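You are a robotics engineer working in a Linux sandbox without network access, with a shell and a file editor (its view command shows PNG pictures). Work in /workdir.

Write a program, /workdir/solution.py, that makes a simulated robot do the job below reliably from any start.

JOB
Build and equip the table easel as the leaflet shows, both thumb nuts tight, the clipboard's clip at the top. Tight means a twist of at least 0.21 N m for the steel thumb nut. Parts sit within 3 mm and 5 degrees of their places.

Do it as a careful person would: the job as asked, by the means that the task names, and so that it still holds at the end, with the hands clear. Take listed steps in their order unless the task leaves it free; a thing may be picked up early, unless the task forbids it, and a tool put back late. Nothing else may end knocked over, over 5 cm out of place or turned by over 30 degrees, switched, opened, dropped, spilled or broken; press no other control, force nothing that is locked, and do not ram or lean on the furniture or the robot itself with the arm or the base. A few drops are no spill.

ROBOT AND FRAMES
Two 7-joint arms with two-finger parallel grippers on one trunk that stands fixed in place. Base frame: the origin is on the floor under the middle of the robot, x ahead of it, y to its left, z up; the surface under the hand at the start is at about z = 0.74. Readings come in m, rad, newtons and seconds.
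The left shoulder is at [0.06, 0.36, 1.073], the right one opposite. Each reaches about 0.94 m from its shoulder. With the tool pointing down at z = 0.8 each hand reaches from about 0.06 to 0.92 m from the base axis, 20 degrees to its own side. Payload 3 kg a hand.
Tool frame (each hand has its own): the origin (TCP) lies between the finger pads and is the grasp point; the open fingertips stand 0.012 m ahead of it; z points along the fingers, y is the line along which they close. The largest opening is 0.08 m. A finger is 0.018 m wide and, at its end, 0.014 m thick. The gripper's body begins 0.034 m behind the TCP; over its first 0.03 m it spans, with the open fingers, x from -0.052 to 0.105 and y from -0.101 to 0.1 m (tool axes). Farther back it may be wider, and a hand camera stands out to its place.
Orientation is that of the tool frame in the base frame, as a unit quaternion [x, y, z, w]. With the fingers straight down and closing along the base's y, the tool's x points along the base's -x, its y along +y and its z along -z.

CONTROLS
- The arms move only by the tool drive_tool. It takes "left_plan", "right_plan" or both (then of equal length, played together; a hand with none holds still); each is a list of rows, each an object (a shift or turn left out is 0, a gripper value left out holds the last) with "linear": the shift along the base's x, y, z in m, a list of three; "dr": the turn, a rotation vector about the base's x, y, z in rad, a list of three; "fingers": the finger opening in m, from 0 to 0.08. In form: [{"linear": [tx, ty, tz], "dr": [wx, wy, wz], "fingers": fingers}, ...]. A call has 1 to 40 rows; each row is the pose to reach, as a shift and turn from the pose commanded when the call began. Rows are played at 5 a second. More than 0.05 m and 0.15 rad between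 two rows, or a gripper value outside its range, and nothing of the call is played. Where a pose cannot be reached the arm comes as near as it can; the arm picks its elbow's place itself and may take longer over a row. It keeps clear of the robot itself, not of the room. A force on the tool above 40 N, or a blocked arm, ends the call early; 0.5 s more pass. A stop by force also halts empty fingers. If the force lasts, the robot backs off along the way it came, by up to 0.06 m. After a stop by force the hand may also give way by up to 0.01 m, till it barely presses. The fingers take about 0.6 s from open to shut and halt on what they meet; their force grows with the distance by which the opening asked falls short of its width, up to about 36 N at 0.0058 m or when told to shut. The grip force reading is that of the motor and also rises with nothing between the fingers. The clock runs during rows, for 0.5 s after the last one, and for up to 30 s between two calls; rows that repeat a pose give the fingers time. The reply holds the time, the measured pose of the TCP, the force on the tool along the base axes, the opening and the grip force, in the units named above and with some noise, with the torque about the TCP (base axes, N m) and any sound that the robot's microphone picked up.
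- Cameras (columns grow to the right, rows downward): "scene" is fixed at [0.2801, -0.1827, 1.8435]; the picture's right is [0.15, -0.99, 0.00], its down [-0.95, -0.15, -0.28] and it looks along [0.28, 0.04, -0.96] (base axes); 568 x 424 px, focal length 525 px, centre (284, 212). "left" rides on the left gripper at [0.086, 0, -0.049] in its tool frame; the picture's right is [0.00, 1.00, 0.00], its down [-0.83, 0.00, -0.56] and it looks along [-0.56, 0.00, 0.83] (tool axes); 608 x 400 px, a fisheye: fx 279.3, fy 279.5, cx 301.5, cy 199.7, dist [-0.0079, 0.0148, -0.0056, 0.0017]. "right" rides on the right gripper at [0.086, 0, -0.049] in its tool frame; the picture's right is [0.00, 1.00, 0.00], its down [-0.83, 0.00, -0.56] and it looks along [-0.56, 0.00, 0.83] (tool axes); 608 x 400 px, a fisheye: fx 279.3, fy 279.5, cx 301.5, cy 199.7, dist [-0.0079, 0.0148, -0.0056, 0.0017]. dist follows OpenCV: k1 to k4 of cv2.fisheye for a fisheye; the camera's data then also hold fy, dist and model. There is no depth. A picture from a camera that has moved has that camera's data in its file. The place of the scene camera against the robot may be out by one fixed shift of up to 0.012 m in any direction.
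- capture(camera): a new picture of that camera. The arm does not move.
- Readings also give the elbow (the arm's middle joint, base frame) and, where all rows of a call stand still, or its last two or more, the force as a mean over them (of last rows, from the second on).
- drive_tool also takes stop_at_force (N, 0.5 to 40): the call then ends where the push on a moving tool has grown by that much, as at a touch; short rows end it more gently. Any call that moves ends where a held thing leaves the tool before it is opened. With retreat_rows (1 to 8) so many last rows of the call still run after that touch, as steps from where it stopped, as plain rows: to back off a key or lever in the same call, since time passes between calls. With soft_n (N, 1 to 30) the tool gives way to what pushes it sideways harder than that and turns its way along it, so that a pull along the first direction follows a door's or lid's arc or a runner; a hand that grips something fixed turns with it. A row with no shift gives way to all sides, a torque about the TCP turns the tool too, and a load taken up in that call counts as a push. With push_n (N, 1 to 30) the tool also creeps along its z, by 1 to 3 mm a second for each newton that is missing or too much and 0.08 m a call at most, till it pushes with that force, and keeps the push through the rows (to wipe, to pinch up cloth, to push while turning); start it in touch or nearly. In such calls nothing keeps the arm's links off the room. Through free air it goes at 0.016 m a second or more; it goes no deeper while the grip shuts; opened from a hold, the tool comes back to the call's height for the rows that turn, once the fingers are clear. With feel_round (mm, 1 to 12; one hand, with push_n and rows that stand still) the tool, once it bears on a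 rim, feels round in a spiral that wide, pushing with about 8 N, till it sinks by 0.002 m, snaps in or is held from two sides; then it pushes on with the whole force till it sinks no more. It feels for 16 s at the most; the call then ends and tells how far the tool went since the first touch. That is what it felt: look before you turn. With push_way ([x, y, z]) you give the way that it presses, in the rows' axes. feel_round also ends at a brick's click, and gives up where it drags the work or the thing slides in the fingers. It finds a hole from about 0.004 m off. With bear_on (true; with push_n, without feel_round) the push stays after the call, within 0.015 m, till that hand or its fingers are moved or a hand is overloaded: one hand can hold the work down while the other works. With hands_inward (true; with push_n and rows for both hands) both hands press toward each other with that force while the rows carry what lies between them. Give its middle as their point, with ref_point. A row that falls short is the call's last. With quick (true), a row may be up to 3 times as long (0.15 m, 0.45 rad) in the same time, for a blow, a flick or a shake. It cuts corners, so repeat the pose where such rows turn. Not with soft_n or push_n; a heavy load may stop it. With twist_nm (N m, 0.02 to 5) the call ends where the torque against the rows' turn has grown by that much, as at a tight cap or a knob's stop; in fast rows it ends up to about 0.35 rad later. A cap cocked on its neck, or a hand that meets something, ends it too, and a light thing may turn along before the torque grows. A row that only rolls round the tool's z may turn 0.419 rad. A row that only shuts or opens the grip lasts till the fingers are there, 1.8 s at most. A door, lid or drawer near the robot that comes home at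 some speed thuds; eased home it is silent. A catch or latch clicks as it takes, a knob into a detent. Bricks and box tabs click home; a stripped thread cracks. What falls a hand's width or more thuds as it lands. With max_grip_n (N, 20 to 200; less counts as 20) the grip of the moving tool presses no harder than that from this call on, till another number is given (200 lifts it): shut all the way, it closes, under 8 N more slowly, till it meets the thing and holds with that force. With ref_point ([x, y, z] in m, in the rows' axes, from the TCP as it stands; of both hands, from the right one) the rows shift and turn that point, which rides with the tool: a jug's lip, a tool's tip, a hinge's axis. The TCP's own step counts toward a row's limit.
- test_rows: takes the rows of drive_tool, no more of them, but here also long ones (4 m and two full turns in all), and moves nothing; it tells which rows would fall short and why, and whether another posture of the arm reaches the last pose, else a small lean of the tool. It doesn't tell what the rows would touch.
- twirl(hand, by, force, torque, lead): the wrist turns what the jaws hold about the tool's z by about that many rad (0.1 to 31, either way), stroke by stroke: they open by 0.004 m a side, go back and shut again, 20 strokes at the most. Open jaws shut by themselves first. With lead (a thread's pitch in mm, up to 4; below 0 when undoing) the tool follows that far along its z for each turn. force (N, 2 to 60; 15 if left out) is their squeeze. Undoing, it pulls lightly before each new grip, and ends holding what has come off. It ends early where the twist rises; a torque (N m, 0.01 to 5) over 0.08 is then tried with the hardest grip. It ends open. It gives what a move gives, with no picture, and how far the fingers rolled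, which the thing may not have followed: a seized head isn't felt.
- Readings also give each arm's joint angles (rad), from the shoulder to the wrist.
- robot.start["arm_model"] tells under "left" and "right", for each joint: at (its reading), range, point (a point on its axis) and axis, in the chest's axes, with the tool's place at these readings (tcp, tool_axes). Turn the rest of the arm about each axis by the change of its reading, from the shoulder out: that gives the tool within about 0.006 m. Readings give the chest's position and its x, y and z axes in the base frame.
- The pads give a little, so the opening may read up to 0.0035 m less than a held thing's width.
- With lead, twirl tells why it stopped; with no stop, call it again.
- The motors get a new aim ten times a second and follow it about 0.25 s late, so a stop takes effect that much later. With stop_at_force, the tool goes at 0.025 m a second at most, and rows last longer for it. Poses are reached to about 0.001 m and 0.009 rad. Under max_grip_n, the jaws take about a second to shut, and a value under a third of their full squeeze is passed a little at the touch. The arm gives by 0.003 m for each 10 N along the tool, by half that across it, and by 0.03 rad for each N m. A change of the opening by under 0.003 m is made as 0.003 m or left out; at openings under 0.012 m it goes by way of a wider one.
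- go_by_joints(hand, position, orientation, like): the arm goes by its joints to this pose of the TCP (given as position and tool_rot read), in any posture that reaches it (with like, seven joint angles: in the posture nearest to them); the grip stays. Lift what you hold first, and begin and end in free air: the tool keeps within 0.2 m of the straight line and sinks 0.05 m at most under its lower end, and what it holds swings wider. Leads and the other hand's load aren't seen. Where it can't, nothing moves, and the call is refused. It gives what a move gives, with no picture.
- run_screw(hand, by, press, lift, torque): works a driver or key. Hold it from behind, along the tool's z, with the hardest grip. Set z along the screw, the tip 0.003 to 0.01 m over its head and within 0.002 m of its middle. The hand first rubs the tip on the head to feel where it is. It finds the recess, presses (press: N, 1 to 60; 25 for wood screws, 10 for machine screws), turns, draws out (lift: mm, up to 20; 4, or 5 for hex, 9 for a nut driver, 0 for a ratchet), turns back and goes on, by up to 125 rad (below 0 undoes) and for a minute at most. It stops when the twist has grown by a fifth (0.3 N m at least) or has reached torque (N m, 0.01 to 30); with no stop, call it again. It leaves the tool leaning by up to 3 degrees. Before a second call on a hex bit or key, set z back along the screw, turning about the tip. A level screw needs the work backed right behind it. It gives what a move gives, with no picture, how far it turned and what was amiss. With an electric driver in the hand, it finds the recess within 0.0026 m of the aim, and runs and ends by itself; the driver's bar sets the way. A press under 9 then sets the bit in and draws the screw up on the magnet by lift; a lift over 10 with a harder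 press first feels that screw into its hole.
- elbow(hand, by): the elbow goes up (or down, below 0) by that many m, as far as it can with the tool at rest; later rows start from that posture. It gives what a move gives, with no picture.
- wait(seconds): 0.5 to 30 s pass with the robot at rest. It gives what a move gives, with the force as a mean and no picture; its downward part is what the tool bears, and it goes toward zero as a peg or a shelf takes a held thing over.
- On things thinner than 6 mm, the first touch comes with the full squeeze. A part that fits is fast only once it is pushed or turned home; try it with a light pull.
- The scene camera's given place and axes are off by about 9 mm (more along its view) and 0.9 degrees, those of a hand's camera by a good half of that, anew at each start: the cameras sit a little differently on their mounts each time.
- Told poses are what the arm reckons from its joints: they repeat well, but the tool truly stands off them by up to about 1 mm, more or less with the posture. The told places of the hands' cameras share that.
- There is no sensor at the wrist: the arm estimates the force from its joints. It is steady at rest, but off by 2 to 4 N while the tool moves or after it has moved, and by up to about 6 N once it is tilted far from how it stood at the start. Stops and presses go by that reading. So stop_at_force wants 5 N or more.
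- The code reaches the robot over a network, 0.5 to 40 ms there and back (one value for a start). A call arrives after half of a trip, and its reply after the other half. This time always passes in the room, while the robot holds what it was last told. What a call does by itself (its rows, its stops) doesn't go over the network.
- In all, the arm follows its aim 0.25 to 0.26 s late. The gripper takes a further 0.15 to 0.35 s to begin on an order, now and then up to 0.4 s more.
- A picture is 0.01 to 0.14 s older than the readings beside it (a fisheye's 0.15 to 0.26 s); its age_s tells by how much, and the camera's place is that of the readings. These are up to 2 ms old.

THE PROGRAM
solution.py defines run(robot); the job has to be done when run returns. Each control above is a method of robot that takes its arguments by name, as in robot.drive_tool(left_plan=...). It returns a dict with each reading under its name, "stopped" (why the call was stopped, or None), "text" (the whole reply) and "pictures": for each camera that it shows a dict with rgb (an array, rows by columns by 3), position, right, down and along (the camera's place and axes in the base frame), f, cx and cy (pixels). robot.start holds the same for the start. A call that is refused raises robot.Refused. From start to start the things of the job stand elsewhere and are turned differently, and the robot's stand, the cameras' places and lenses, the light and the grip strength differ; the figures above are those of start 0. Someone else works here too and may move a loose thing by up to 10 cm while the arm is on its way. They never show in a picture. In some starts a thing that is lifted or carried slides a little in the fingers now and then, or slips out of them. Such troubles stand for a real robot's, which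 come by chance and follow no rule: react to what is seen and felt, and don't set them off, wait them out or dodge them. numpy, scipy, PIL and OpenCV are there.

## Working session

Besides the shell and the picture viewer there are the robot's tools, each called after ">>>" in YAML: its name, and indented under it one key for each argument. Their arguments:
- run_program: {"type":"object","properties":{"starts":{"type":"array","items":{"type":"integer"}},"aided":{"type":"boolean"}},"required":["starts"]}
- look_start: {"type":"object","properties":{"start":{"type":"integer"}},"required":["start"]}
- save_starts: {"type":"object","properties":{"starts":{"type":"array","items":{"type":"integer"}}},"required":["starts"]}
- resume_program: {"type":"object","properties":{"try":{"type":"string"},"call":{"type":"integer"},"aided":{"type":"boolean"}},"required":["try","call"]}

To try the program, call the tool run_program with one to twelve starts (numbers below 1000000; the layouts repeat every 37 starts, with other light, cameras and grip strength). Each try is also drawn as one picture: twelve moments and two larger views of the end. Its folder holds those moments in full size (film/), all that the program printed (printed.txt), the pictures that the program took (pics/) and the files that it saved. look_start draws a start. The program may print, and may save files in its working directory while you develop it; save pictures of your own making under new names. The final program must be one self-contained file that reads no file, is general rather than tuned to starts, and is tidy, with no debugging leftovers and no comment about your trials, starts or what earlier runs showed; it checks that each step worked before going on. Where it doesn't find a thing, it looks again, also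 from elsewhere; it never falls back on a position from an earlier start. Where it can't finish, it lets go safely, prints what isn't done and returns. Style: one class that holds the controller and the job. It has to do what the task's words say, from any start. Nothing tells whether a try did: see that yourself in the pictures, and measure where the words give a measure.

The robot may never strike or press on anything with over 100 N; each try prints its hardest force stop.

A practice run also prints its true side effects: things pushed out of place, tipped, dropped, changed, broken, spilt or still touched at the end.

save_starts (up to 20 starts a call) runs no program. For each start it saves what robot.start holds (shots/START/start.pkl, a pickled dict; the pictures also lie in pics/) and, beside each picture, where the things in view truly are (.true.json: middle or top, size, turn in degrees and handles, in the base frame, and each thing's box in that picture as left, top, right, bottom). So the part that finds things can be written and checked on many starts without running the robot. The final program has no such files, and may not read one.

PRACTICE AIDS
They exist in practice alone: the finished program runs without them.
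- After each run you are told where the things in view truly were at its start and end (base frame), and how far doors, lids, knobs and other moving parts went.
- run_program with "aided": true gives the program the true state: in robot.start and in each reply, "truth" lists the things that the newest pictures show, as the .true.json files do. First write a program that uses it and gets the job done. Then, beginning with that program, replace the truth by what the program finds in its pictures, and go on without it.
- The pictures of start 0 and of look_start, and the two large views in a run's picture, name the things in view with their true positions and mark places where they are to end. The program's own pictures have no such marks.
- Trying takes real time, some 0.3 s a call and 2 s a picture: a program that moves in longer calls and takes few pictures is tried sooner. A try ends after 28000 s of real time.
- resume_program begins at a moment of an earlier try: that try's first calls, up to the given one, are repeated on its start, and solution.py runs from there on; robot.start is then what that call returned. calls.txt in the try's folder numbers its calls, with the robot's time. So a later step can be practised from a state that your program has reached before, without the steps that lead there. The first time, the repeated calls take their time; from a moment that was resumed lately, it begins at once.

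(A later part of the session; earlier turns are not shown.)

```bash
cd /workdir; cat src/f_handle.py
```

```text
    # ------------------------------------------------------------ planning

    def jaws_for(self, arm, T, width, solids):
        """The widest useful opening with which the hand can come in to a grip, even a little too low; or None."""
        def free(spare, low=0.0):
            return all(leeway(arm, shift(z=-low) @ T @ shift(z=-back), width + spare, solids) >= 0 for back in (0, 0.012, 0.03))

        if not free(4 * MM):
            return None
        lows = (0, 2.5 * MM) if free(4 * MM, 2.5 * MM) else (0,)
        return width + next((spare for spare in (16 * MM, 10 * MM, 6 * MM) if all(free(spare, low) for low in lows)), 4 * MM)

    def plan(self, thing, goal, start=None, arms=None, without=(), beside=()):
        """The easiest way for one hand to take a thing and set it down at a goal, or None.

        With a start the thing is taken as lying there, beside some more solids.  If it is in a hand, that grip is kept.
        A peg is held so that the camera looks down on its hole.
        """
        holder = next((arm for arm in self.arms if arm.load is thing and start is None), None)
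        table = [Record(T=inv(thing.in_hand), width=holder.opening, cost=0)] if holder else GRIPS[thing.kind]
        if thing.kind == "peg" and goal[2, 2] > 0.9:
            table = [grip for grip in table if apply(grip.T, CAMERA)[2] > 25 * MM]
        if not table:
            return None
        poses = np.array([thing.T if start is None else start] + [goal @ S for S in alike(thing.kind)])
        tools = shift(z=1.5 * MM if holder else 0) @ poses[:, None] @ np.array([grip.T for grip in table])
        slant = np.arccos(-tools[..., 2, 2].clip(-1, 1))
        solids, options, known = self.solids(thing, *without), [], {}
        for arm in [holder] if holder else arms or self.arms:
            effort = strain(arm, tools) + strain(arm, shift(z=0.04) @ tools) + np.where(slant < 69 * DEG, 0.5 * slant ** 2, np.inf)
            total = effort[1:] + (0.1 * norm(tools[1:] - tools[0], axis=(2, 3)) if holder else effort[0])
            total += np.array([grip.cost for grip in table]) + 0.1 * arm.parked
            options += [(total[i, g], arm, i + 1, g) for i, g in np.argwhere(np.isfinite(total))]

        def jaws(arm, i, g):
            key = arm.name, (tools[i, g].round(5) + 0.0).tobytes()
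            if key not in known:
                around = solids + moved(poses[i], SHAPES[thing.kind].solids) * (not holder) + ([] if i else list(beside))
                known[key] = self.jaws_for(arm, tools[i, g], table[g].width, around)
            return known[key]

        for cost, arm, i, g in sorted(options, key=lambda option: option[0]):
            opening = holder.opening if holder else jaws(arm, 0, g)
            if opening and jaws(arm, i, g):
                return Record(cost=cost, thing=thing, arm=arm, grip=table[g], goal=poses[i], jaws=opening, release=jaws(arm, i, g))
        return None

    def fitting(self, thing, seat, start=None, **terms):
        """A plan that ends in a seat, for which a strip has to be held near its middle; or None."""
        plan = self.plan(thing, seat, start, **terms)
        return plan if plan and abs(plan.grip.T[1, 3]) < 0.055 else None

    # ------------------------------------------------------------ measuring

    def in_view(self, *without):
        """All that can hide something from a camera."""
        held = [arm.load for arm in self.arms if arm.load and not any(arm.load is thing for thing in without)]
        return self.solids(*without) + [s for thing in held for s in moved(thing.T, SHAPES[thing.kind].solids)]

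    def mounted(self, *names):
        """The parts that are in their joints: all, or those of the joints named."""
        return [thing for thing in self.things if thing.joint and (not names or thing.joint.name in names)]

    def doubt_all(self):
        """Marks for a check all parts that merely lie on the easel and aren't covered by the clipboard."""
        covered = ("middle slat", "top slat") if self.mounted("clipboard") else ()
        self.doubted = [thing for thing in self.mounted() if thing.joint.hosts and thing.joint.name not in covered]

    def set_plate(self, T):
        self.plate = T
        for thing in self.things:
            if thing.seat is not None:
                thing.T = T @ thing.seat

    def measure_easel(self, view, span=0.015):
        """Corrects the pose of the plate with all that is on it, if the view shows enough of them.

        If it has been pushed it is looked for within the span.
        """
        parts = self.mounted()
        easel = joined((np.eye(4), PLATE), *((thing.seat, SHAPES[thing.kind]) for thing in parts))
        others = [s for s in self.in_view(*parts) if min(norm(s.middle - apply(self.plate, own.middle)) for own in PLATE.solids) > 1e-6]
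        if len(visible_edges(view, easel, self.plate, others)) < 120:
            return
        flat, spread = shift(z=self.stand[2, 3] - self.plate[2, 3]) @ levelled(self.plate), (2, 2, 0.8, 0.2, 0.2, 0.7)
        found = fit([view], easel, self.plate, spread, others, (6, 4, 2.5, 1.5), prior=flat)
        if found.support < 0.62:
            pivot = view.tool[:3, 3] if span < 0.02 else flat[:3, 3]
            poses = [about(pivot, turn(z=a)) @ flat for a in steps(10 + 100 * span, 1) * DEG]
            poses = search([view], easel, poses, grid(*[steps(span, max(1.5 * MM, span / 24))] * 2, [0]), others, 2)
            found = max(found, best_fit([view], easel, poses, spread, others, (5, 3, 2, 1.5)), key=lambda result: result.support)
        self.trace("easel", view, easel, found, self.plate, others)
        if found.support < 0.43:
            self.astray.append(view.T[:3, 2])
            raise RuntimeError("the easel isn't seen where it was")
        if self.plate_offset(found.T) > 0.015:
            self.doubt_all()
        self.astray = []
        self.set_plate(found.T)

    def measure_load(self, arm, view, fresh=False):
        """Corrects the pose of a held part.

        One picture can't tell a shift sideways from one downward.  A part that is fresh in the fingers may be
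        a little off sideways; else it is taken to have sunk between the pads, unless many edges plainly say otherwise.
        """
        thing = arm.load
        frame = arm.tool @ turn(y=np.arctan2(-arm.tool[2, 0], -arm.tool[2, 2]))
        model, others = joined((inv(frame) @ thing.T, SHAPES[thing.kind])), self.in_view(thing)
        caught, sunk, loose = (0.6, 0.15, 0.12, 0.25, 0.35, 0.3), (0.15, 0.15, 1, 0.25, 0.35, 0.3), (2, 0.5, 1, 0.5, 3, 0.5)
        for spread in [caught] * fresh + [sunk]:
            found = fit([view], model, frame, spread, others, (4, 2.5, 1.5))
            if norm((found.T - frame)[:3, 3]) < 1.3 * MM:
                break
        down = grid([0], [0], np.arange(0.001, 0.012, 0.0005))
        anywhere = grid(steps(0.016, 0.001), [0], np.arange(-0.004, 0.016, 0.001))
        doubtful = found.support < 0.8 or norm((found.T - frame)[:3, 3]) > 0.9 * MM
        for angles, shifts, spread, reach, misses in (([0], down, sunk, 3, 6), ([0], np.zeros((1, 3)), loose, 6, 10),
                                                      (steps(30, 3) * DEG, anywhere, loose, 3, 10)):
            if doubtful and (found.misses >= misses or found.support < 0.5):
                poses = search([view], model, [frame @ turn(y=a) for a in angles], shifts @ frame[:3, :3].T, others, keep=5)
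                slid = best_fit([view], model, poses, spread, others, (reach, 4, 2.5, 1.5))
                found = slid if slid.support > found.support + 0.06 and slid.count > max(found.count, 12) else found
        self.trace("load", view, model, found, frame, others)
        if found.support < 0.5:
            raise RuntimeError(f"the {thing.kind} isn't seen in the hand")
        thing.T = found.T @ inv(frame) @ thing.T
        thing.in_hand = inv(arm.tool) @ thing.T

    def measure_thing(self, thing, views, spread=(3, 3, 0.7, 0.7, 0.7, 2), reaches=(6, 4, 2.5, 1.5), least=0.6):
        """Corrects the pose of a thing.  Tells whether it was seen."""
        found = fit(views, SHAPES[thing.kind], thing.T, spread, self.in_view(thing), reaches)
        self.trace(thing.kind, views[0], SHAPES[thing.kind], found, thing.T, self.in_view(thing))
        seen = found.support > least and found.count > 5
        if seen:
            thing.T = found.T
        return seen

    def check_place(self, thing, arm):
        """Makes sure that a loose thing lies where it is thought to be; else it counts as lost."""
        view = self.look(arm)
        if len(visible_edges(view, SHAPES[thing.kind], thing.T, self.in_view(thing))) < 25:
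            view = self.look_at(apply(thing.T, middle_of(thing.kind)), 0.16, [arm])
        if not self.measure_thing(thing, [view]):
            self.forget(thing)
            raise RuntimeError(f"the {thing.kind} isn't where it was")
        self.lay(thing, thing.T)

    def seat_of(self, joint, like=None):
        """Where a joint's part belongs, given where its hosts are; of the equal poses the one most like that given."""
        seat = self.plate @ joint.seat
        hosts = self.mounted(*joint.hosts) if joint.hosts else []
        if hosts:
            offsets, pins = [], []
            for host in hosts:
                nominal = min((self.plate @ host.joint.seat @ S for S in alike(host.kind)), key=lambda T: norm(T - host.T))
                pins.append((0, host.joint.seat[1, 3], 0))
                offsets.append(apply(inv(seat) @ host.T @ inv(nominal) @ seat, pins[-1]) - pins[-1])
            yaw = (offsets[-1][0] - offsets[0][0]) / (pins[0][1] - pins[-1][1]) if len(hosts) > 1 else 0
            seat = seat @ pose(np.mean(offsets, 0)) @ turn(z=yaw)
        if like is not None and joint.kind in ROUND:
            return seat @ turn(z=yaw_of(inv(seat) @ like))
        return seat if like is None else min((seat @ S for S in alike(joint.kind)), key=lambda T: norm(T - like))

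    def measure_seat(self, joint, view):
        """Corrects the poses of the easel and of the parts that carry a joint."""
        self.measure_easel(view)
        for host in self.mounted(*joint.hosts) if joint.hosts else []:
            if self.measure_thing(host, [view], (0.6, 0.6, 0.3, 0.5, 0.2, 0.3), (4, 2.5, 1.5), 0.48):
                host.seat = inv(self.plate) @ host.T
            elif joint.kind == "peg":
                self.doubted.append(host)
                raise RuntimeError(f"the {host.joint.name} isn't seen in its place")

    def measure_joint(self, joint, arm):
        """Measures the held part and, unless that hides it, its seat in the same picture.  Gives the seat."""
        view = self.look(arm)
        if joint.kind != "clipboard":
            self.measure_seat(joint, view)
        self.measure_load(arm, view)
        return self.seat_of(joint, arm.load.T)

    def misfit(self, thing, joint):
        """How far a part is from its seat, as a share of what is allowed."""
        error = untwist(inv(self.seat_of(joint, thing.T)) @ thing.T)
        self.trace("sits", error)
        if joint.kind == "nut":
            error[2] = max(0, error[2] - 3.5 * MM) if error[2] > 0 else min(0, error[2] + joint.seat[2, 3] - NUT_SEAT)
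        return max(norm(error[:3]) / (2.4 * MM), norm(error[3:]) / (4 * DEG))

    def sits_well(self, thing, joint, views):
        """Whether the views show a part in its joint."""
        spread = (1, 1, 1, 1, 1, 1) if len(views) == 1 else (2, 2, 2, 3, 3, 2)
        return self.measure_thing(thing, views, spread) and self.misfit(thing, joint) < 1

    def verify(self, thing, joint, views):
        """Checks that a part is in its joint, with up to two closer looks; else it counts as lost, with all that it carries."""
        expected = thing.T
        for looks in range(3):
            if views and self.sits_well(thing, joint, views):
                seat = inv(self.plate) @ self.seat_of(joint, thing.T)
                thing.joint, thing.seat = joint, thing.seat if joint.name in self.tight else seat
                return self.set_plate(self.plate)
            if looks < 2:
                thing.T, reach = expected, 0.16 if thing.kind in ROUND else 0.24
                views = [self.look_at(apply(expected, middle_of(thing.kind)), reach, unlike=[view.T[:3, 2] for view in views])] + views[:looks]
                self.measure_easel(views[0])
        for other in [thing] + [other for other in self.mounted() if joint.name in other.joint.hosts]:
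            self.forget(other)
        raise RuntimeError(f"the {joint.name} doesn't sit in its place")

    def trace(self, *items):
        pass

    # ------------------------------------------------------------ handling

    def creep(self, arm, goal, force=6, stride=1.5 * MM):
        """Goes slowly to a pose.  Tells whether something stopped the hand."""
        return bool(self.go(arm, goal, stride=stride, rest=2, stop_at_force=force))

    def approach(self, arm, thing, hold, opening):
        """Brings a hand before a hold on a loose thing and measures the thing anew."""
        self.travel(arm, thing.T @ hold @ shift(z=-0.035), opening)
        before = arm.tool
        self.check_place(thing, arm)
        if arm.tool is not before:
            self.travel(arm, thing.T @ hold @ shift(z=-0.035), opening)

    def grasp(self, plan):
        """Closes a hand on the thing before it.  Tells whether it has it; if not, the hand has drawn back."""
        arm, grip, thing = plan.arm, plan.grip, plan.thing
        goal = thing.T @ grip.T
        self.go(arm, goal @ shift(z=-0.028), rest=1)
        blocked = self.creep(arm, goal, 8, 5 * MM) and norm((arm.tool - goal)[:3, 3]) > 2 * MM
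        if not blocked:
            self.set_fingers(arm, 0, max_grip_n=grip.force)
        if blocked or not -4.5 * MM < arm.opening - grip.width < 3 * MM:
            self.release(arm, plan.jaws)
            return False
        thing.in_hand = inv(arm.tool) @ thing.T
        thing.in_hand[1, 3] = inv(grip.T)[1, 3]
        arm.load, thing.seat, thing.width, thing.tries = thing, None, arm.opening, 0
        return True

    def pick(self, plan):
        """Takes a thing and lifts it; if it slides far in the fingers meanwhile, it is put back."""
        arm, thing = plan.arm, plan.thing
        self.approach(arm, thing, plan.grip.T, plan.jaws)
        thing.origin = thing.T
        if not self.grasp(plan):
            self.forget(thing)
            raise RuntimeError(f"the {thing.kind} wasn't caught")
        caught, out = thing.in_hand, thing.T[:3, 2] if thing.T[2, 2] > 0.9 else UP
        self.go(arm, pose(0.018 * out) @ arm.tool, stride=6 * MM, rest=3)
        self.measure_load(arm, self.look(arm), fresh=True)
        if norm((thing.in_hand @ inv(caught))[:3, 3]) > 5.5 * MM:
            self.creep(arm, pose((thing.origin - thing.T)[:3, 3]) @ arm.tool)
            self.release(arm, plan.jaws)
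            self.lay(thing, thing.origin)
            raise RuntimeError(f"the {thing.kind} slid in the fingers")

    def aim(self, arm, goal):
        """The tool's pose that puts its load at a goal."""
        return goal @ inv(arm.load.in_hand)

    def release(self, arm, opening):
        arm.load = None
        self.set_fingers(arm, opening)
        self.go(arm, arm.tool @ shift(z=-0.035), stride=0.012, rest=3)

    def set_down(self, plan):
        """Takes a thing to a free spot.  If it is let go at a tilt it has to be found anew."""
        arm, thing = plan.arm, plan.thing
        if not arm.load:
            self.pick(plan)
            plan = self.plan(thing, plan.goal) or plan
        self.travel(arm, self.aim(arm, shift(z=0.016 + SAG.get(thing.kind, 0)) @ plan.goal))
        self.measure_load(arm, self.look(arm))
        self.go(arm, self.aim(arm, shift(z=0.008) @ plan.goal), stride=5 * MM, rest=1)
        self.creep(arm, self.aim(arm, plan.goal))
        self.release(arm, plan.release)
        self.lay(thing, plan.goal)
        if plan.goal[2, 2] < 0.99:
            self.forget(thing)
        else:
            self.check_place(thing, arm)

    def hover(self, joint, arm, above):
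        """Brings the held part to a pose given in its seat's frame, measuring both anew after each move.  Gives the seat."""
        for _ in range(5):
            seat = self.measure_joint(joint, arm)
            error = untwist(inv(seat @ above) @ arm.load.T)
            self.trace("error", error)
            if norm(error[:2]) < 0.55 * MM and norm(error[3:]) < 0.7 * DEG and -1.5 * MM < error[2] < 4 * MM:
                break
            if norm(error[3:]) > 5 * DEG and not self.plan(arm.load, seat):
                raise RuntimeError(f"the {joint.kind} has turned in the fingers")
            self.go(arm, self.aim(arm, seat @ above), stride=5 * MM, rest=3)
        return seat

    def press_in(self, joint, arm, seat):
        """Lowers the held part into its seat; where it catches on the rim it is felt in."""
        for force in (6, 9):
            self.creep(arm, self.aim(arm, seat @ shift(z=-MM)), force)
            self.trace("after", untwist(inv(seat) @ arm.load.T), arm.force)
            if (inv(seat) @ arm.load.T)[2, 3] < 1.8 * MM:
                return
        self.drive(arm, [arm.aimed] * 2, push_n=8, push_way=(-seat[:3, 2]).tolist(), feel_round=3)
        self.trace("felt", untwist(inv(seat) @ arm.load.T), self.robot.last["text"][-300:], arm.force)

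    def ease_in(self, joint, arm, seat):
        """Lowers a peg step by step, as the slat's free end bears no force.  Gives up as soon as the hand lags or the slat tips."""
        slat = self.mounted(*joint.hosts)[0]
        fulcrum = seat @ place(0, -np.sign(joint.seat[1, 3]) * 31, -1)
        model, supports = joined((inv(fulcrum) @ slat.T, SHAPES[slat.kind])), []
        for depth in np.array([-0.6, 0.4, 1.4, 2.4, 3.6, 4.9, 6.2, 7.4, 8.4]) * MM:
            self.go(arm, self.aim(arm, seat @ shift(z=joint.entry - depth)), stride=1.5 * MM, rest=3)
            view, others = self.look(arm), self.in_view(slat)
            found = best_fit([view], model, [fulcrum @ turn(x=a) for a in steps(3, 1.5) * DEG], (0.5, 0.5, 0.15, 2, 0.2, 0.3), others)
            self.trace("tip", view, model, found, fulcrum, others)
            self.trace("step", untwist(inv(seat) @ arm.load.T), arm.force)
            supports.append(found.support)
            lags = depth < 8 * MM and (inv(seat) @ arm.load.T)[2, 3] > joint.entry - depth + MM
            if lags or found.support < max(0.4, supports[0] - 0.22) or abs(untwist(inv(fulcrum) @ found.T)[3]) > 1.3 * DEG:
                self.go(arm, pose((depth + 4 * MM) * seat[:3, 2]) @ arm.tool, stride=MM, rest=3)
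                return False
        return True

    def insert(self, joint, plan):
        """Puts the held part into its seat.

        Further tries with a peg are shifted along the line of sight, where the picture tells least.
        The clipboard comes down a little short of the lip and is slid against it.
        """
        arm, thing = plan.arm, plan.thing
        aside = place(x={"clipboard": 2.5, "cheek": -0.8}.get(joint.kind, 0))
        above = aside @ shift(z=joint.entry + 4 * MM)
        self.travel(arm, self.aim(arm, plan.goal @ above @ shift(z=3 * MM + SAG.get(thing.kind, 0))))
        for offset in np.array([0, 0, 1, -1, 2, -2]) * MM:
            seat = self.hover(joint, arm, above)
            if joint.kind == "peg":
                if self.ease_in(joint, arm, pose(offset * np.cross(arm.tool[:3, 1], -seat[:3, 2])) @ seat):
                    return seat
                continue
            self.press_in(joint, arm, seat @ aside)
            if joint.kind == "clipboard":
                self.go(arm, self.aim(arm, seat @ shift(x=-0.5 * MM)), stride=MM)
            seat = self.measure_joint(joint, arm)
            error = untwist(inv(seat) @ thing.T)
            self.trace("seated", error)
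            if error[2] < (3.5 if joint.kind == "nut" else 2.2) * MM and norm(error[:2]) < 2.5 * MM and norm(error[3:]) < 3 * DEG:
                return seat
            self.go(arm, self.aim(arm, seat @ above @ shift(*error[:2], 2 * MM)), stride=4 * MM, rest=3)
        raise RuntimeError(f"the {joint.name} didn't go into its seat")

    def mount(self, joint, plan):
        """Puts a part into its joint and checks that it sits there."""
        arm, thing = plan.arm, plan.thing
        if not arm.load:
            if joint.kind == "clipboard":
                self.travel(arm, plan.goal @ plan.grip.T @ shift(z=-0.05), OPEN)
                view = self.look(arm)
                self.measure_seat(joint, view)
                for part in self.mounted():
                    if part.joint.hosts:
                        self.verify(part, part.joint, [view])
            self.pick(plan)
            plan = self.fitting(thing, self.seat_of(joint))
            if not plan:
                raise RuntimeError(f"the {thing.kind} doesn't lie well in the fingers")
        seat = self.insert(joint, plan)
        self.release(arm, plan.release)
        self.lay(thing, seat)
        views = [] if joint.kind == "clipboard" else [self.look(arm)]
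        for view in views:
            self.measure_easel(view)
        self.verify(thing, joint, views)
        for slat in self.mounted(*joint.hosts) if joint.kind == "peg" else []:
            self.verify(slat, slat.joint, views)

    # ------------------------------------------------------------ the nuts

    def stroke(self, arm, axis, solids):
        """The best run of tool poses, in the frame of a nut on an axis, through which a hand can turn it clockwise."""
        best = None
        for lean in (0, 5, -5, 10, -10):
            tools = np.array([place(yaw=-a) @ shift(z=NUT_GRIP) @ turn(y=lean * DEG) @ DOWN for a in np.arange(0, 720, 7.5)])
            effort = strain(arm, axis @ tools)
            able = [np.isfinite(e) and leeway(arm, axis @ T, 36 * MM, solids) >= -MM for e, T in zip(effort[:48], tools)] * 2
            for first in range(48):
                count = (able[first:first + 23] + [False]).index(False)
                if count >= 8:
                    cost = 30 / count + effort[first:first + count].mean() + (lean / 7) ** 2
                    if not best or cost < best.cost:
                        best = Record(cost=cost, arm=arm, tools=tools[first:first + count])
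        return best

    def tighten(self, nut):
        """Runs a nut down its stud stroke by stroke.

        It is tight once it stands on its washer and three strokes in a row have at once met a twist well
        above the one asked for, with a harder one to follow, or once the pads have slipped round it for two turns.
        """
        stud = nut.joint.seat[:2, 3]
        plans = [self.stroke(arm, self.plate @ shift(*stud, NUT_SEAT), self.solids(nut)) for arm in self.arms]
        if not any(plans):
            raise RuntimeError(f"no hand can turn the {nut.joint.name}")
        plan = min(filter(None, plans), key=lambda plan: plan.cost)
        arm, height, firm, slipped, axis = plan.arm, nut.seat[2, 3], 0, 0.0, None
        self.trace("stroke", arm.name, len(plan.tools), mm(plan.tools[0] @ DOWN))
        self.travel(arm, self.plate @ shift(*stud, height + 0.02) @ plan.tools[0], 36 * MM)
        for _ in range(70):
            view = self.look(arm)
            self.measure_easel(view)
            if not self.measure_thing(nut, [view], (0.3, 0.3, 0.7 if axis is not None else 2, 0.1, 0.1, 0), (5, 3, 2, 1.5)):
                self.release(arm, 36 * MM)
                self.doubted.append(nut)
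                raise RuntimeError(f"the {nut.joint.name} isn't seen on its stud")
            height = np.clip((inv(self.plate) @ nut.T)[2, 3], NUT_SEAT, STUD_TOP * MM)
            nut.seat = shift(*stud, height)
            if height < NUT_SEAT + 1.5 * MM and (firm > 3 or slipped > 4 * np.pi):
                break
            if axis is None or norm(apply(self.plate, (*stud, 0))[:2] - axis[:2, 3]) > 2 * MM:
                axis = self.plate @ shift(*stud) if axis is None else pose(apply(self.plate, (*stud, 0)), axis[:3, :3])
                self.go(arm, axis @ shift(z=height) @ plan.tools[0], stride=5 * MM)
            self.set_fingers(arm, 0, max_grip_n=200)
            start = heading_of(arm, arm.tool)
            rows = [axis @ shift(z=max(NUT_SEAT, height - 0.5 * MM) - 0.02 * i * PITCH) @ T for i, T in enumerate(plan.tools[1:])]
            stopped = self.drive(arm, rows[:7] if firm else rows, twist_nm=(0.3, 0.3, 0.42, 0.55)[firm % 4])
            turned = start - heading_of(arm, arm.tool)
            self.trace("turned", round(turned, 2), round(height / MM, 1), arm.moment[2], bool(stopped), firm, round(slipped, 1))
            firm = firm % 4 + 1 if firm == 3 or stopped and turned < 0.8 else 0
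            slipped += turned * (height < NUT_SEAT + 0.7 * MM)
            self.drive(arm, [arm.aimed] * 2, 36 * MM)
            nut.seat = shift(*stud, max(NUT_SEAT, height - PITCH * turned / (2 * np.pi)))
            self.go(arm, axis @ shift(z=nut.seat[2, 3]) @ plan.tools[0], rest=3)
        else:
            raise RuntimeError(f"the {nut.joint.name} didn't get tight")
        self.tight.add(nut.joint.name)
        self.go(arm, shift(z=0.03) @ arm.tool, stride=0.01, rest=3)
```

```bash
cd /workdir; cat src/g_arrange.py
```

```text
    # ------------------------------------------------------------ making room

    def above(self, level, *without):
        """The solids that rise above a level of the stand, given in millimetres."""
        return [s for s in self.solids(*without) if s.corners[:, 2].max() > self.stand[2, 3] + (level + 2.5) * MM]

    def loose(self, *kinds):
        return [thing for thing in self.things if not thing.joint and thing.kind in kinds]

    def rests(self, thing):
        """The free ones among the places that are set aside for a thing."""
        poses = [self.stand @ T for kind, T in RACKED + RESTS if kind == thing.kind]
        return [T for T in poses if distance(thing.kind, shift(z=2 * MM) @ T, self.solids(thing)) > 0.2 * MM]

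    def spots(self, thing, keep_off=(), on_plate=True):
        """Free places for a thing, as pairs of its pose and the room round it."""
        model = SHAPES[thing.kind]
        if thing.kind in ("cheek", "clipboard"):
            return [(T, 0.03) for T in self.rests(thing)] + [(thing.origin, 0.0) for arm in self.arms if arm.load is thing]
        rim = np.vstack([model.edges[:, :3], [(0, 0, 0)]]) * (1, 1, 0)
        half = np.abs(rim).max(0) / MM + 4
        home = moved(self.stand, PLATE.solids[:1])
        fields = [(self.stand, MAT, (-210, 130), (-487, 412), home + list(keep_off))]
        if thing.kind not in ROUND:
            fields.append((self.stand, -6, (-100, 125), (247 - half[1], 287 + half[1]), keep_off))
        elif on_plate:
            holes = [box((-71, 71), (y - 7, y + 7), (0, 1)) for y in (-70, 70)] + [box((-104, 24), (-190, -138), (0, 1))]
            fields.append((self.plate, 0, (-112, 70), (-198, 122), moved(self.plate, holes)))
        found = []
        for frame, level, xs, ys, extra in fields:
            places = grid(np.arange(xs[0] + half[0], xs[1] - half[0], 12), np.arange(ys[0] + half[1], ys[1] - half[1], 12), [level]) * MM
            room = room_around(frame, self.above(level, thing) + list(extra))(places[:, None] + rim).min(1)
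            inside = np.minimum(places[:, :2] / MM - (xs[0], ys[0]) - half[:2], (xs[1], ys[1]) - half[:2] - places[:, :2] / MM).min(1)
            found += [(frame @ pose(at), min(gap, 0.035, (20 + edge) * MM)) for at, gap, edge in zip(places, room, inside) if gap > 8 * MM]
        return found

    def stretch(self, arms, kind, poses):
        """How far the nearest of the arms has to stretch for its plainest grip on a part at each of the poses."""
        grip = min(GRIPS[kind], key=lambda grip: grip.cost)
        return np.min([posture(arm, poses @ grip.T).stretch for arm in arms], 0)

    def shelve(self, thing, takers, accept, keep_off=(), on_plate=True):
        """Moves a thing to a free spot that passes a test, within easy reach of one of the takers.  Tells whether it did.

        It ends upright if it can, else on its side.
        """
        givers = [arm for arm in self.arms if arm.load is thing] or [arm for arm in self.arms if self.plan(thing, thing.T, arms=[arm])]
        spots = self.spots(thing, keep_off, on_plate)
        if not givers or not spots:
            return False
        poses = np.array([T for T, _ in spots])
        costs = norm((poses - thing.T)[:, :2, 3], axis=1) - 8 * np.array([room for _, room in spots])
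        costs += sum(8 * np.maximum(self.stretch(arms, thing.kind, poses) - 0.65, 0) for arms in (givers, takers))
        for tilts in SETTLING.get(thing.kind, [(0, 0)]) if thing.T[2, 2] < 0.95 else [(0, 0)]:
            cost = costs.copy()
            for heading in np.arange(32 if any(tilts) else 16) * 135 * DEG:
                spot = rest = best = poses[cost.argmin()]
                cost[norm((poses - best)[:, :2, 3], axis=1) < 0.03] += 10
                if any(tilts):
                    spot, rest = (resting(thing.kind, turn(z=heading) @ turn(y=a * DEG), best[:3, 3], best[2, 3]) for a in tilts)
                plan = self.plan(thing, spot, arms=givers)
                if plan and accept(rest):
                    self.trace("shelve", thing.kind, plan.arm.name, mm(inv(self.stand) @ spot), mm(plan.grip.T @ DOWN), rest)
                    self.set_down(plan)
                    return True
        return False

    def relay(self, thing, seat):
        """Sets a thing down where and how a hand can take it to its seat; a nut on its side, where it can be righted.

        Failing that it goes to where both hands can take it.
        """
        def handy(rest):
            if thing.kind == "nut" and rest[2, 2] < 0.5:
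                middle = apply(rest, middle_of("nut"))
                leaning = (resting("nut", turn(z=a) @ turn(y=24 * DEG), middle, middle[2] - 13.8 * MM) for a in np.arange(4) * np.pi / 2)
                return any(self.plan(thing, goal, rest) for goal in leaning)
            rolls = grid(*[(-3 * MM, 3 * MM)] * 2, [0]) if rest[2, 2] < 0.5 else np.zeros((1, 3))
            return all(self.fitting(thing, seat, pose(roll) @ rest) for roll in rolls)

        def in_the_open(rest):
            return all(self.plan(thing, rest, rest, [arm]) for arm in self.arms)

        return (self.shelve(thing, [arm for arm in self.arms if self.fitting(thing, seat, seat, arms=[arm])] or self.arms, handy)
                or not in_the_open(thing.T) and self.shelve(thing, self.arms, in_the_open))

    def drag(self, thing):
        """Draws a thing toward where it can be gripped, as far as one hold goes.  Tells whether it did.

        One that can roll is drawn along its axis rather; a strip toward the robot or lengthwise.
        """
        solids, holds, middle = self.solids(thing), drags_for(thing), apply(thing.T, middle_of(thing.kind))
        lengthwise = yaw_of(inv(self.stand) @ thing.T) + np.pi / 2
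        headings = [np.pi, lengthwise, lengthwise + np.pi] if thing.kind in DRAGS else np.arange(0, 360, 22.5) * DEG
        least = min(0.3 * MM, distance(thing.kind, shift(z=2 * MM) @ thing.T, solids) - 0.7 * MM)
        rolls = thing.kind in ROUND and abs(thing.T[2, 2]) < 0.9
        for length, heading in grid(np.arange(0.02, 0.18, 0.015), headings) if holds else []:
            way = length * self.stand[:3, :3] @ (np.cos(heading), np.sin(heading), 0)
            stages = [pose(share * way + 2 * MM * UP) for share in np.linspace(0, 1, 8)]
            if rolls and abs(way @ thing.T[:3, 1]) > 0.025 or any(distance(thing.kind, T @ thing.T, solids) < least for T in stages[1:]):
                continue
            if thing.kind in ROUND and abs(floor_under(middle + way, solids, 0) - floor_under(middle, solids, 0)) > 2 * MM:
                continue
            if not all(self.plan(thing, T, T) for T in (pose(share * way) @ thing.T for share in (0.75, 1))):
                continue
            for count in (8, 6, 4):
                grasp = self.hold_for(thing, holds, stages[:count], solids)
                if grasp:
                    self.trace("drag", thing.kind, grasp[0].name, way * (count - 1) / 7, mm(grasp[1].T @ DOWN))
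                    self.pull(*grasp, thing, way * (count - 1) / 7)
                    return True
        return False

    def hold_for(self, thing, holds, stages, solids):
        """The hand and the one of the holds with which a thing is best dragged through some shifts, or None."""
        own = moved(shift(z=-MM) @ thing.T, SHAPES[thing.kind].solids)
        options = [(strain(arm, np.array(stages) @ thing.T @ hold.T).max() + 0.3 * hold.cost, arm, hold)
                   for arm in self.arms for hold in holds]
        for cost, arm, hold in sorted(options, key=lambda option: option[0]):
            if np.isfinite(cost) and all(leeway(arm, T @ thing.T @ hold.T, hold.width, solids + moved(T, own)) >= 0 for T in stages):
                return arm, hold
        return None

    def pull(self, arm, hold, thing, way):
        """Pinches a thing or presses on it, and slides it along a way."""
        self.approach(arm, thing, hold.T, 0.03)
        self.go(arm, thing.T @ hold.T @ shift(z=-0.008), stride=8 * MM, rest=4, fingers=hold.width)
        if hold.width:
            self.creep(arm, thing.T @ hold.T)
            self.set_fingers(arm, 0, max_grip_n=20)
            start = shift(z=1.5 * MM) @ arm.tool
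        else:
            start = shift(z=-2.5 * MM) @ thing.T @ hold.T
        self.go(arm, start, pose(way) @ start, stride=4 * MM)
        if hold.width:
            self.release(arm, hold.width)
        else:
            self.go(arm, shift(z=0.03) @ arm.tool, stride=8 * MM)
            self.set_fingers(arm, 0.03)
        self.lay(thing, pose(way) @ thing.T)
        self.check_place(thing, arm)

    def unblock(self, thing):
        """Makes a thing grippable: drags it clear or moves a neighbour away.  Tells whether it did."""
        if self.drag(thing):
            return True
        near = moved(thing.T, [cylinder(35, (0, 1))])
        for other in sorted(self.loose(*ROUND, "bar", "slat"), key=lambda other: norm((other.T - thing.T)[:3, 3]))[:6]:
            def helps(*spots):
                added = [Record(kind=other.kind, T=spot, seat=None, joint=None) for spot in spots]
                return self.supposing(self.plate, lambda: self.plan(thing, thing.T, without=[other]), added)

            if other is not thing and helps() and self.shelve(other, self.arms, helps, near, on_plate=False):
                return True
        return False

    def stand_up(self, peg):
        """Stands a lying peg on the end of an empty holder, beside which the hand can come down flat.

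        The peg may have to be relaid first.  Tells whether it was moved.
        """
        for rest in self.rests(peg)[:1]:
            plan = self.plan(peg, rest)
            if not plan:
                return self.relay(peg, rest) if self.plan(peg, peg.T) else self.unblock(peg)
            self.trace("shelve", "peg up", plan.arm.name, mm(inv(self.stand) @ rest), mm(plan.grip.T @ DOWN), rest)
            self.set_down(plan)
            return True
        return False

    def turn_up(self, thing, seat):
        """Has one hand lift a long part that lies on its side and tilt it, so that the other can take it from above.

        Tells whether it did.
        """
        options, lengthwise = [], 0 if thing.kind == "cheek" else np.pi / 2
        for giver, taker in (self.arms, self.arms[::-1]):
            for x, y, slew, flip in grid((0.48, 0.58), (-0.1, 0, 0.1), (-0.4, 0, 0.4), (0, np.pi)):
                meeting = shift(x, y, self.stand[2, 3] + 0.18) @ turn(z=slew) @ turn(x=giver.side * 45 * DEG) @ turn(z=flip + lengthwise)
                give = self.plan(thing, meeting, arms=[giver])
                for toll, goal in enumerate([seat] + self.rests(thing)[:1]) if give else []:
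                    take = self.fitting(thing, goal, give.goal, arms=[taker], beside=moved(give.goal @ give.grip.T, HAND_ROOM))
                    if take:
                        options.append((give.cost + take.cost + 2 * toll + abs(y) + abs(slew) / 4, give, take))
        if options:
            self.hand_over(*min(options, key=lambda option: option[0])[1:])
        return bool(options)

    def hand_over(self, give, take):
        """Picks a thing with one hand and passes it to the other; the hand that is left empty goes aside."""
        giver, taker, thing = give.arm, take.arm, give.thing
        self.trace("handover", giver.name, mm(give.goal), mm(give.grip.T @ DOWN), mm(take.grip.T @ DOWN))
        self.pick(give)
        self.travel(giver, self.aim(giver, give.goal))
        self.measure_load(giver, self.look(giver))
        self.follow(taker, thing.T @ take.grip.T @ shift(z=-0.08), take.jaws)
        self.go(taker, thing.T @ take.grip.T @ shift(z=-0.04), stride=0.01, rest=3)
        seen = self.measure_thing(thing, [self.look(taker)], (3, 3, 2, 2, 2, 2), least=0.5)
        thing.in_hand = inv(giver.tool) @ thing.T
        leaver = giver if seen and self.grasp(take) else taker
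        self.release(leaver, 0.03)
        self.go(leaver, leaver.tool @ shift(z=-0.04), stride=0.015)
        self.park(leaver)
        if leaver is taker:
            raise RuntimeError(f"the {thing.kind} wasn't taken over")
        self.measure_load(taker, self.look(taker), fresh=True)

    def rescue(self, joint):
        """Moves a peg that lies, hangs on an edge or rides on a loose slat, or a thing that the joint's part would shut in.

        Tells whether it did.
        """
        def grippable(thing, spot, joints):
            parts = [Record(kind=one.kind, T=self.seat_of(one), seat=None, joint=None) for one in joints]
            return self.supposing(self.plate, lambda: self.plan(thing, spot, spot), parts)

        pegs = self.loose("peg")
        if joint.kind != "cheek" and any(self.stand_up(peg) for peg in pegs if peg.T[2, 2] < 0.5):
            return True
        things = [peg for peg in pegs if peg.T[2, 2] > 0.98 and peg.T[2, 3] - floor_under(peg.T[:3, 3], self.solids(peg), 0.012) > 3 * MM]
        if joint.kind == "slat":
            things += [peg for peg in pegs if (peg.T - self.plate)[2, 3] > 0.025]
        if joint.hosts and joint.kind not in ROUND:
            things += [thing for thing in self.loose(*ROUND) if not grippable(thing, thing.T, [joint])]
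        coming = [one for one in JOINTS if one.kind not in ROUND and not self.mounted(one.name)]
        return any(self.shelve(thing, self.arms, lambda spot: grippable(thing, spot, coming), on_plate=False) for thing in things)

    # ------------------------------------------------------------ moving the plate

    def survey_stances(self):
        """For each stance of the plate, what it costs to slide it there and how many loose things lie there."""
        fixed = moved(self.stand, STAND.solids[1:])
        fixed += [s for thing in self.things if thing.seat is None and thing.kind not in ROUND
                  for s in moved(thing.T, SHAPES[thing.kind].solids)]
        rims = np.einsum("...ij,pj->...pi", STANCES[..., :2, :2], PLATE_RIM[:, :2]) + STANCES[..., None, :2, 3]
        margin = room_around(self.stand, fixed)(rims).min(-1)
        crowd = sum(in_plate_way(STANCES, inv(self.stand) @ thing.T, thing.kind) for thing in self.loose(*ROUND) if thing.seat is None)
        toll = 0.3 + (7 * MM / (margin + 1e-5)) ** 3 + 0.3 * crowd
        borne = np.all((STANCES[..., 0, :] @ PLATE_LOADS.T) > -195 * MM, -1)
        toll[(margin < 2 * MM) | ~borne] = np.inf
        cost, present = np.full(toll.shape, np.inf), nearest_stance(inv(self.stand) @ self.plate)
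        cost[present] = 0
        if margin[present] < 4 * MM:
            toll[cells_near(present, 7)] = np.minimum(toll[cells_near(present, 7)], 50)
        for _ in range(100):
            cost = np.minimum(cost, ndimage.grey_erosion(cost, structure=-STRIDES, mode="constant", cval=np.inf) + toll)
        return Record(cost=cost, crowd=crowd, margin=margin)

    def overreach(self, joint, plates, arms=None):
        """The stretch that a joint asks for with the plate at these poses; the clamp's parts ask for that of the nuts."""
        joints = NUT_JOINTS if joint.kind in ("bar", "washer", "nut") else [joint]
        return np.max([self.stretch(arms or self.arms, one.kind, plates @ one.seat) for one in joints], 0)

    def supposing(self, plate, test, added=()):
        """The result of a test with the plate standing at a pose, and with some things added."""
        present, things = self.plate, self.things
        self.things = things + list(added)
        self.set_plate(plate)
        result = test()
        self.things = things
        self.set_plate(present)
        return result

    def bring_in_reach(self, joint, accept, arms=None):
        """Slides the plate to the handiest stance in which a joint is within reach and that passes a test."""
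        found = self.survey_stances()
        stretch = self.overreach(joint, self.stand @ STANCES, arms)
        score = 0.5 * found.cost + 5 * found.crowd + 40 * norm(STANCES - np.eye(4), axis=(-1, -2)) * (joint.kind == "tape")
        score += 4 * (np.maximum(stretch - 0.68, 0) / 0.01) ** 2 + np.where(found.margin > 6 * MM, 0, np.inf)
        for _ in range(20):
            best = np.unravel_index(score.argmin(), score.shape)
            if not np.isfinite(score[best]):
                break
            score[cells_near(best, 2)] = np.inf
            if self.supposing(self.stand @ STANCES[best], accept):
                return self.slide_plate(plate_way(found.cost, best, inv(self.stand) @ self.plate))
        raise RuntimeError(f"the {joint.name} is out of reach wherever the plate stands")

    def plate_offset(self, goal):
        """How far the plate's farthest point is from a goal."""
        return norm((apply(self.plate, PLATE_RIM) - apply(goal, PLATE_RIM))[:, :2], axis=1).max()

    def restore_plate(self):
        cost, home = self.survey_stances().cost, nearest_stance(np.eye(4))
        if not np.isfinite(cost[home]):
            raise RuntimeError("the plate has no way back")
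        self.slide_plate(plate_way(cost, home, inv(self.stand) @ self.plate), 1.2 * MM)

    def clear_way(self, way):
        """Moves the loose things out of the plate's way, and washers and nuts to where they can be gripped afterwards."""
        swept = [s for T in way for s in moved(self.stand @ T, PLATE.solids[:1])]
        end = self.stand @ way[-1]
        clamp = [Record(kind=joint.kind, T=end @ joint.seat, seat=None, joint=None) for joint in JOINTS if joint.kind in ("bar", "nut")]

        def grippable(thing, spot):
            probe = Record(kind=thing.kind)
            self.lay(probe, spot)
            later = spot if probe.seat is None else end @ probe.seat
            return self.supposing(end, lambda: self.plan(thing, later, later), clamp)

        for thing in self.loose(*ROUND):
            needed = thing.kind in ("washer", "nut")
            in_way = thing.seat is None and in_plate_way(way, inv(self.stand) @ thing.T, thing.kind).any()
            if in_way or needed and not grippable(thing, thing.T):
                joint = next(joint for joint in JOINTS if joint.kind == thing.kind and not self.mounted(joint.name))
                takers = [min(self.arms, key=lambda arm: self.stretch([arm], thing.kind, end @ joint.seat))]
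                if not self.shelve(thing, takers, lambda spot: grippable(thing, spot), swept, on_plate=needed):
                    if not self.plan(thing, thing.T) and self.unblock(thing):
                        return self.clear_way(way)
                    if in_way:
                        raise RuntimeError(f"the {thing.kind} can't be moved out of the plate's way")
                if self.lost:
                    self.find_missing()
                    return self.clear_way(way)

    def handle_for(self, way):
        """The hand and the grip, in the plate's frame, with which the plate is best slid along a way."""
        holds = [(grip.T, grip) for grip in HANDLES["plate"]]
        holds += [(thing.seat @ grip.T, grip) for thing in self.mounted() for grip in HANDLES.get(thing.kind, ())]
        plates = self.stand @ way
        options = [(grip.cost / 2 + (wrenching(way, T[:3, 3]) / 0.06) ** 2 + strain(arm, plates @ T).max(), arm, T, grip.width + 0.012)
                   for arm in self.arms for T, grip in holds]
        riders = [thing for thing in self.things if thing.seat is not None]
        own = PLATE.solids[1:] + [s for thing in riders for s in moved(thing.seat, SHAPES[thing.kind].solids)]
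        others = [s for thing in self.things if thing.seat is None for s in moved(thing.T, SHAPES[thing.kind].solids)]
        for cost, arm, T, opening in sorted(options, key=lambda option: option[0]):
            if np.isfinite(cost) and all(leeway(arm, P @ T @ shift(z=-back), opening, others + moved(P, own)) >= 0
                                         for P in [*plates[::3], plates[-1]] for back in (0, 0.015, 0.035)):
                self.trace("handle", arm.name, mm(T @ DOWN), round(wrenching(way, T[:3, 3]), 3))
                return arm, T, opening
        raise RuntimeError("the plate can't be taken hold of")

    def slide_plate(self, way, tolerance=4 * MM):
        """Takes hold of the plate and slides it along a way."""
        self.trace("way", len(way), mm(way[-1]))
        self.clear_way(way)
        arm, handle, opening = self.handle_for(way)
        goals = list(self.stand @ way)
        self.travel(arm, self.plate @ handle @ shift(z=-0.035), opening)
        self.measure_easel(self.look(arm))
        self.go(arm, self.plate @ handle @ shift(z=-0.02), rest=1)
        try:
            if self.creep(arm, self.plate @ handle, 8, 4 * MM) and norm((arm.tool - self.plate @ handle)[:3, 3]) > 2 * MM:
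                raise RuntimeError("the hand met something at the plate")
            self.set_fingers(arm, 0, max_grip_n=200)
            self.lead_plate(arm, goals, tolerance)
        except RuntimeError:
            self.doubt_all()
            raise
        finally:
            self.release(arm, opening)
        self.measure_easel(self.look(arm))

    def lead_plate(self, arm, goals, tolerance):
        """Leads the gripped plate through the goals in short stages, measuring it after each, as it turns a little in the grip."""
        height, caught = arm.tool[2, 3], inv(self.plate) @ arm.tool
        reached = stalled = 0
        while stalled < 6:
            self.measure_easel(self.look(arm))
            self.trace("plate", mm(inv(self.stand) @ self.plate), arm.opening, arm.force, arm.moment)
            offsets, hold = [self.plate_offset(goal) for goal in goals], inv(levelled(self.plate)) @ arm.tool
            if offsets[-1] < tolerance or min(offsets) > 0.025 or abs(yaw_of(hold @ inv(caught))) > 30 * DEG:
                break
            stalled = 0 if np.argmin(offsets) > reached else stalled + 1
            reached = max(reached, np.argmin(offsets))
            tools = [shift(z=height - (goal @ hold)[2, 3]) @ goal @ hold for goal in goals[reached + 1:reached + 4] or goals[-1:]]
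            rows = [T for A, B in zip([arm.tool] + tools, tools) for T in between(arm, A, B, 4 * MM, 0.02)]
            arm.aimed = arm.tool    # so the rows keep the push by which the arm has given
            self.drive(arm, rows + rows[-1:] * 2)
            self.set_plate(arm.tool @ inv(hold))
        if self.plate_offset(goals[-1]) > 0.02:
            raise RuntimeError("the plate doesn't follow the hand")
```

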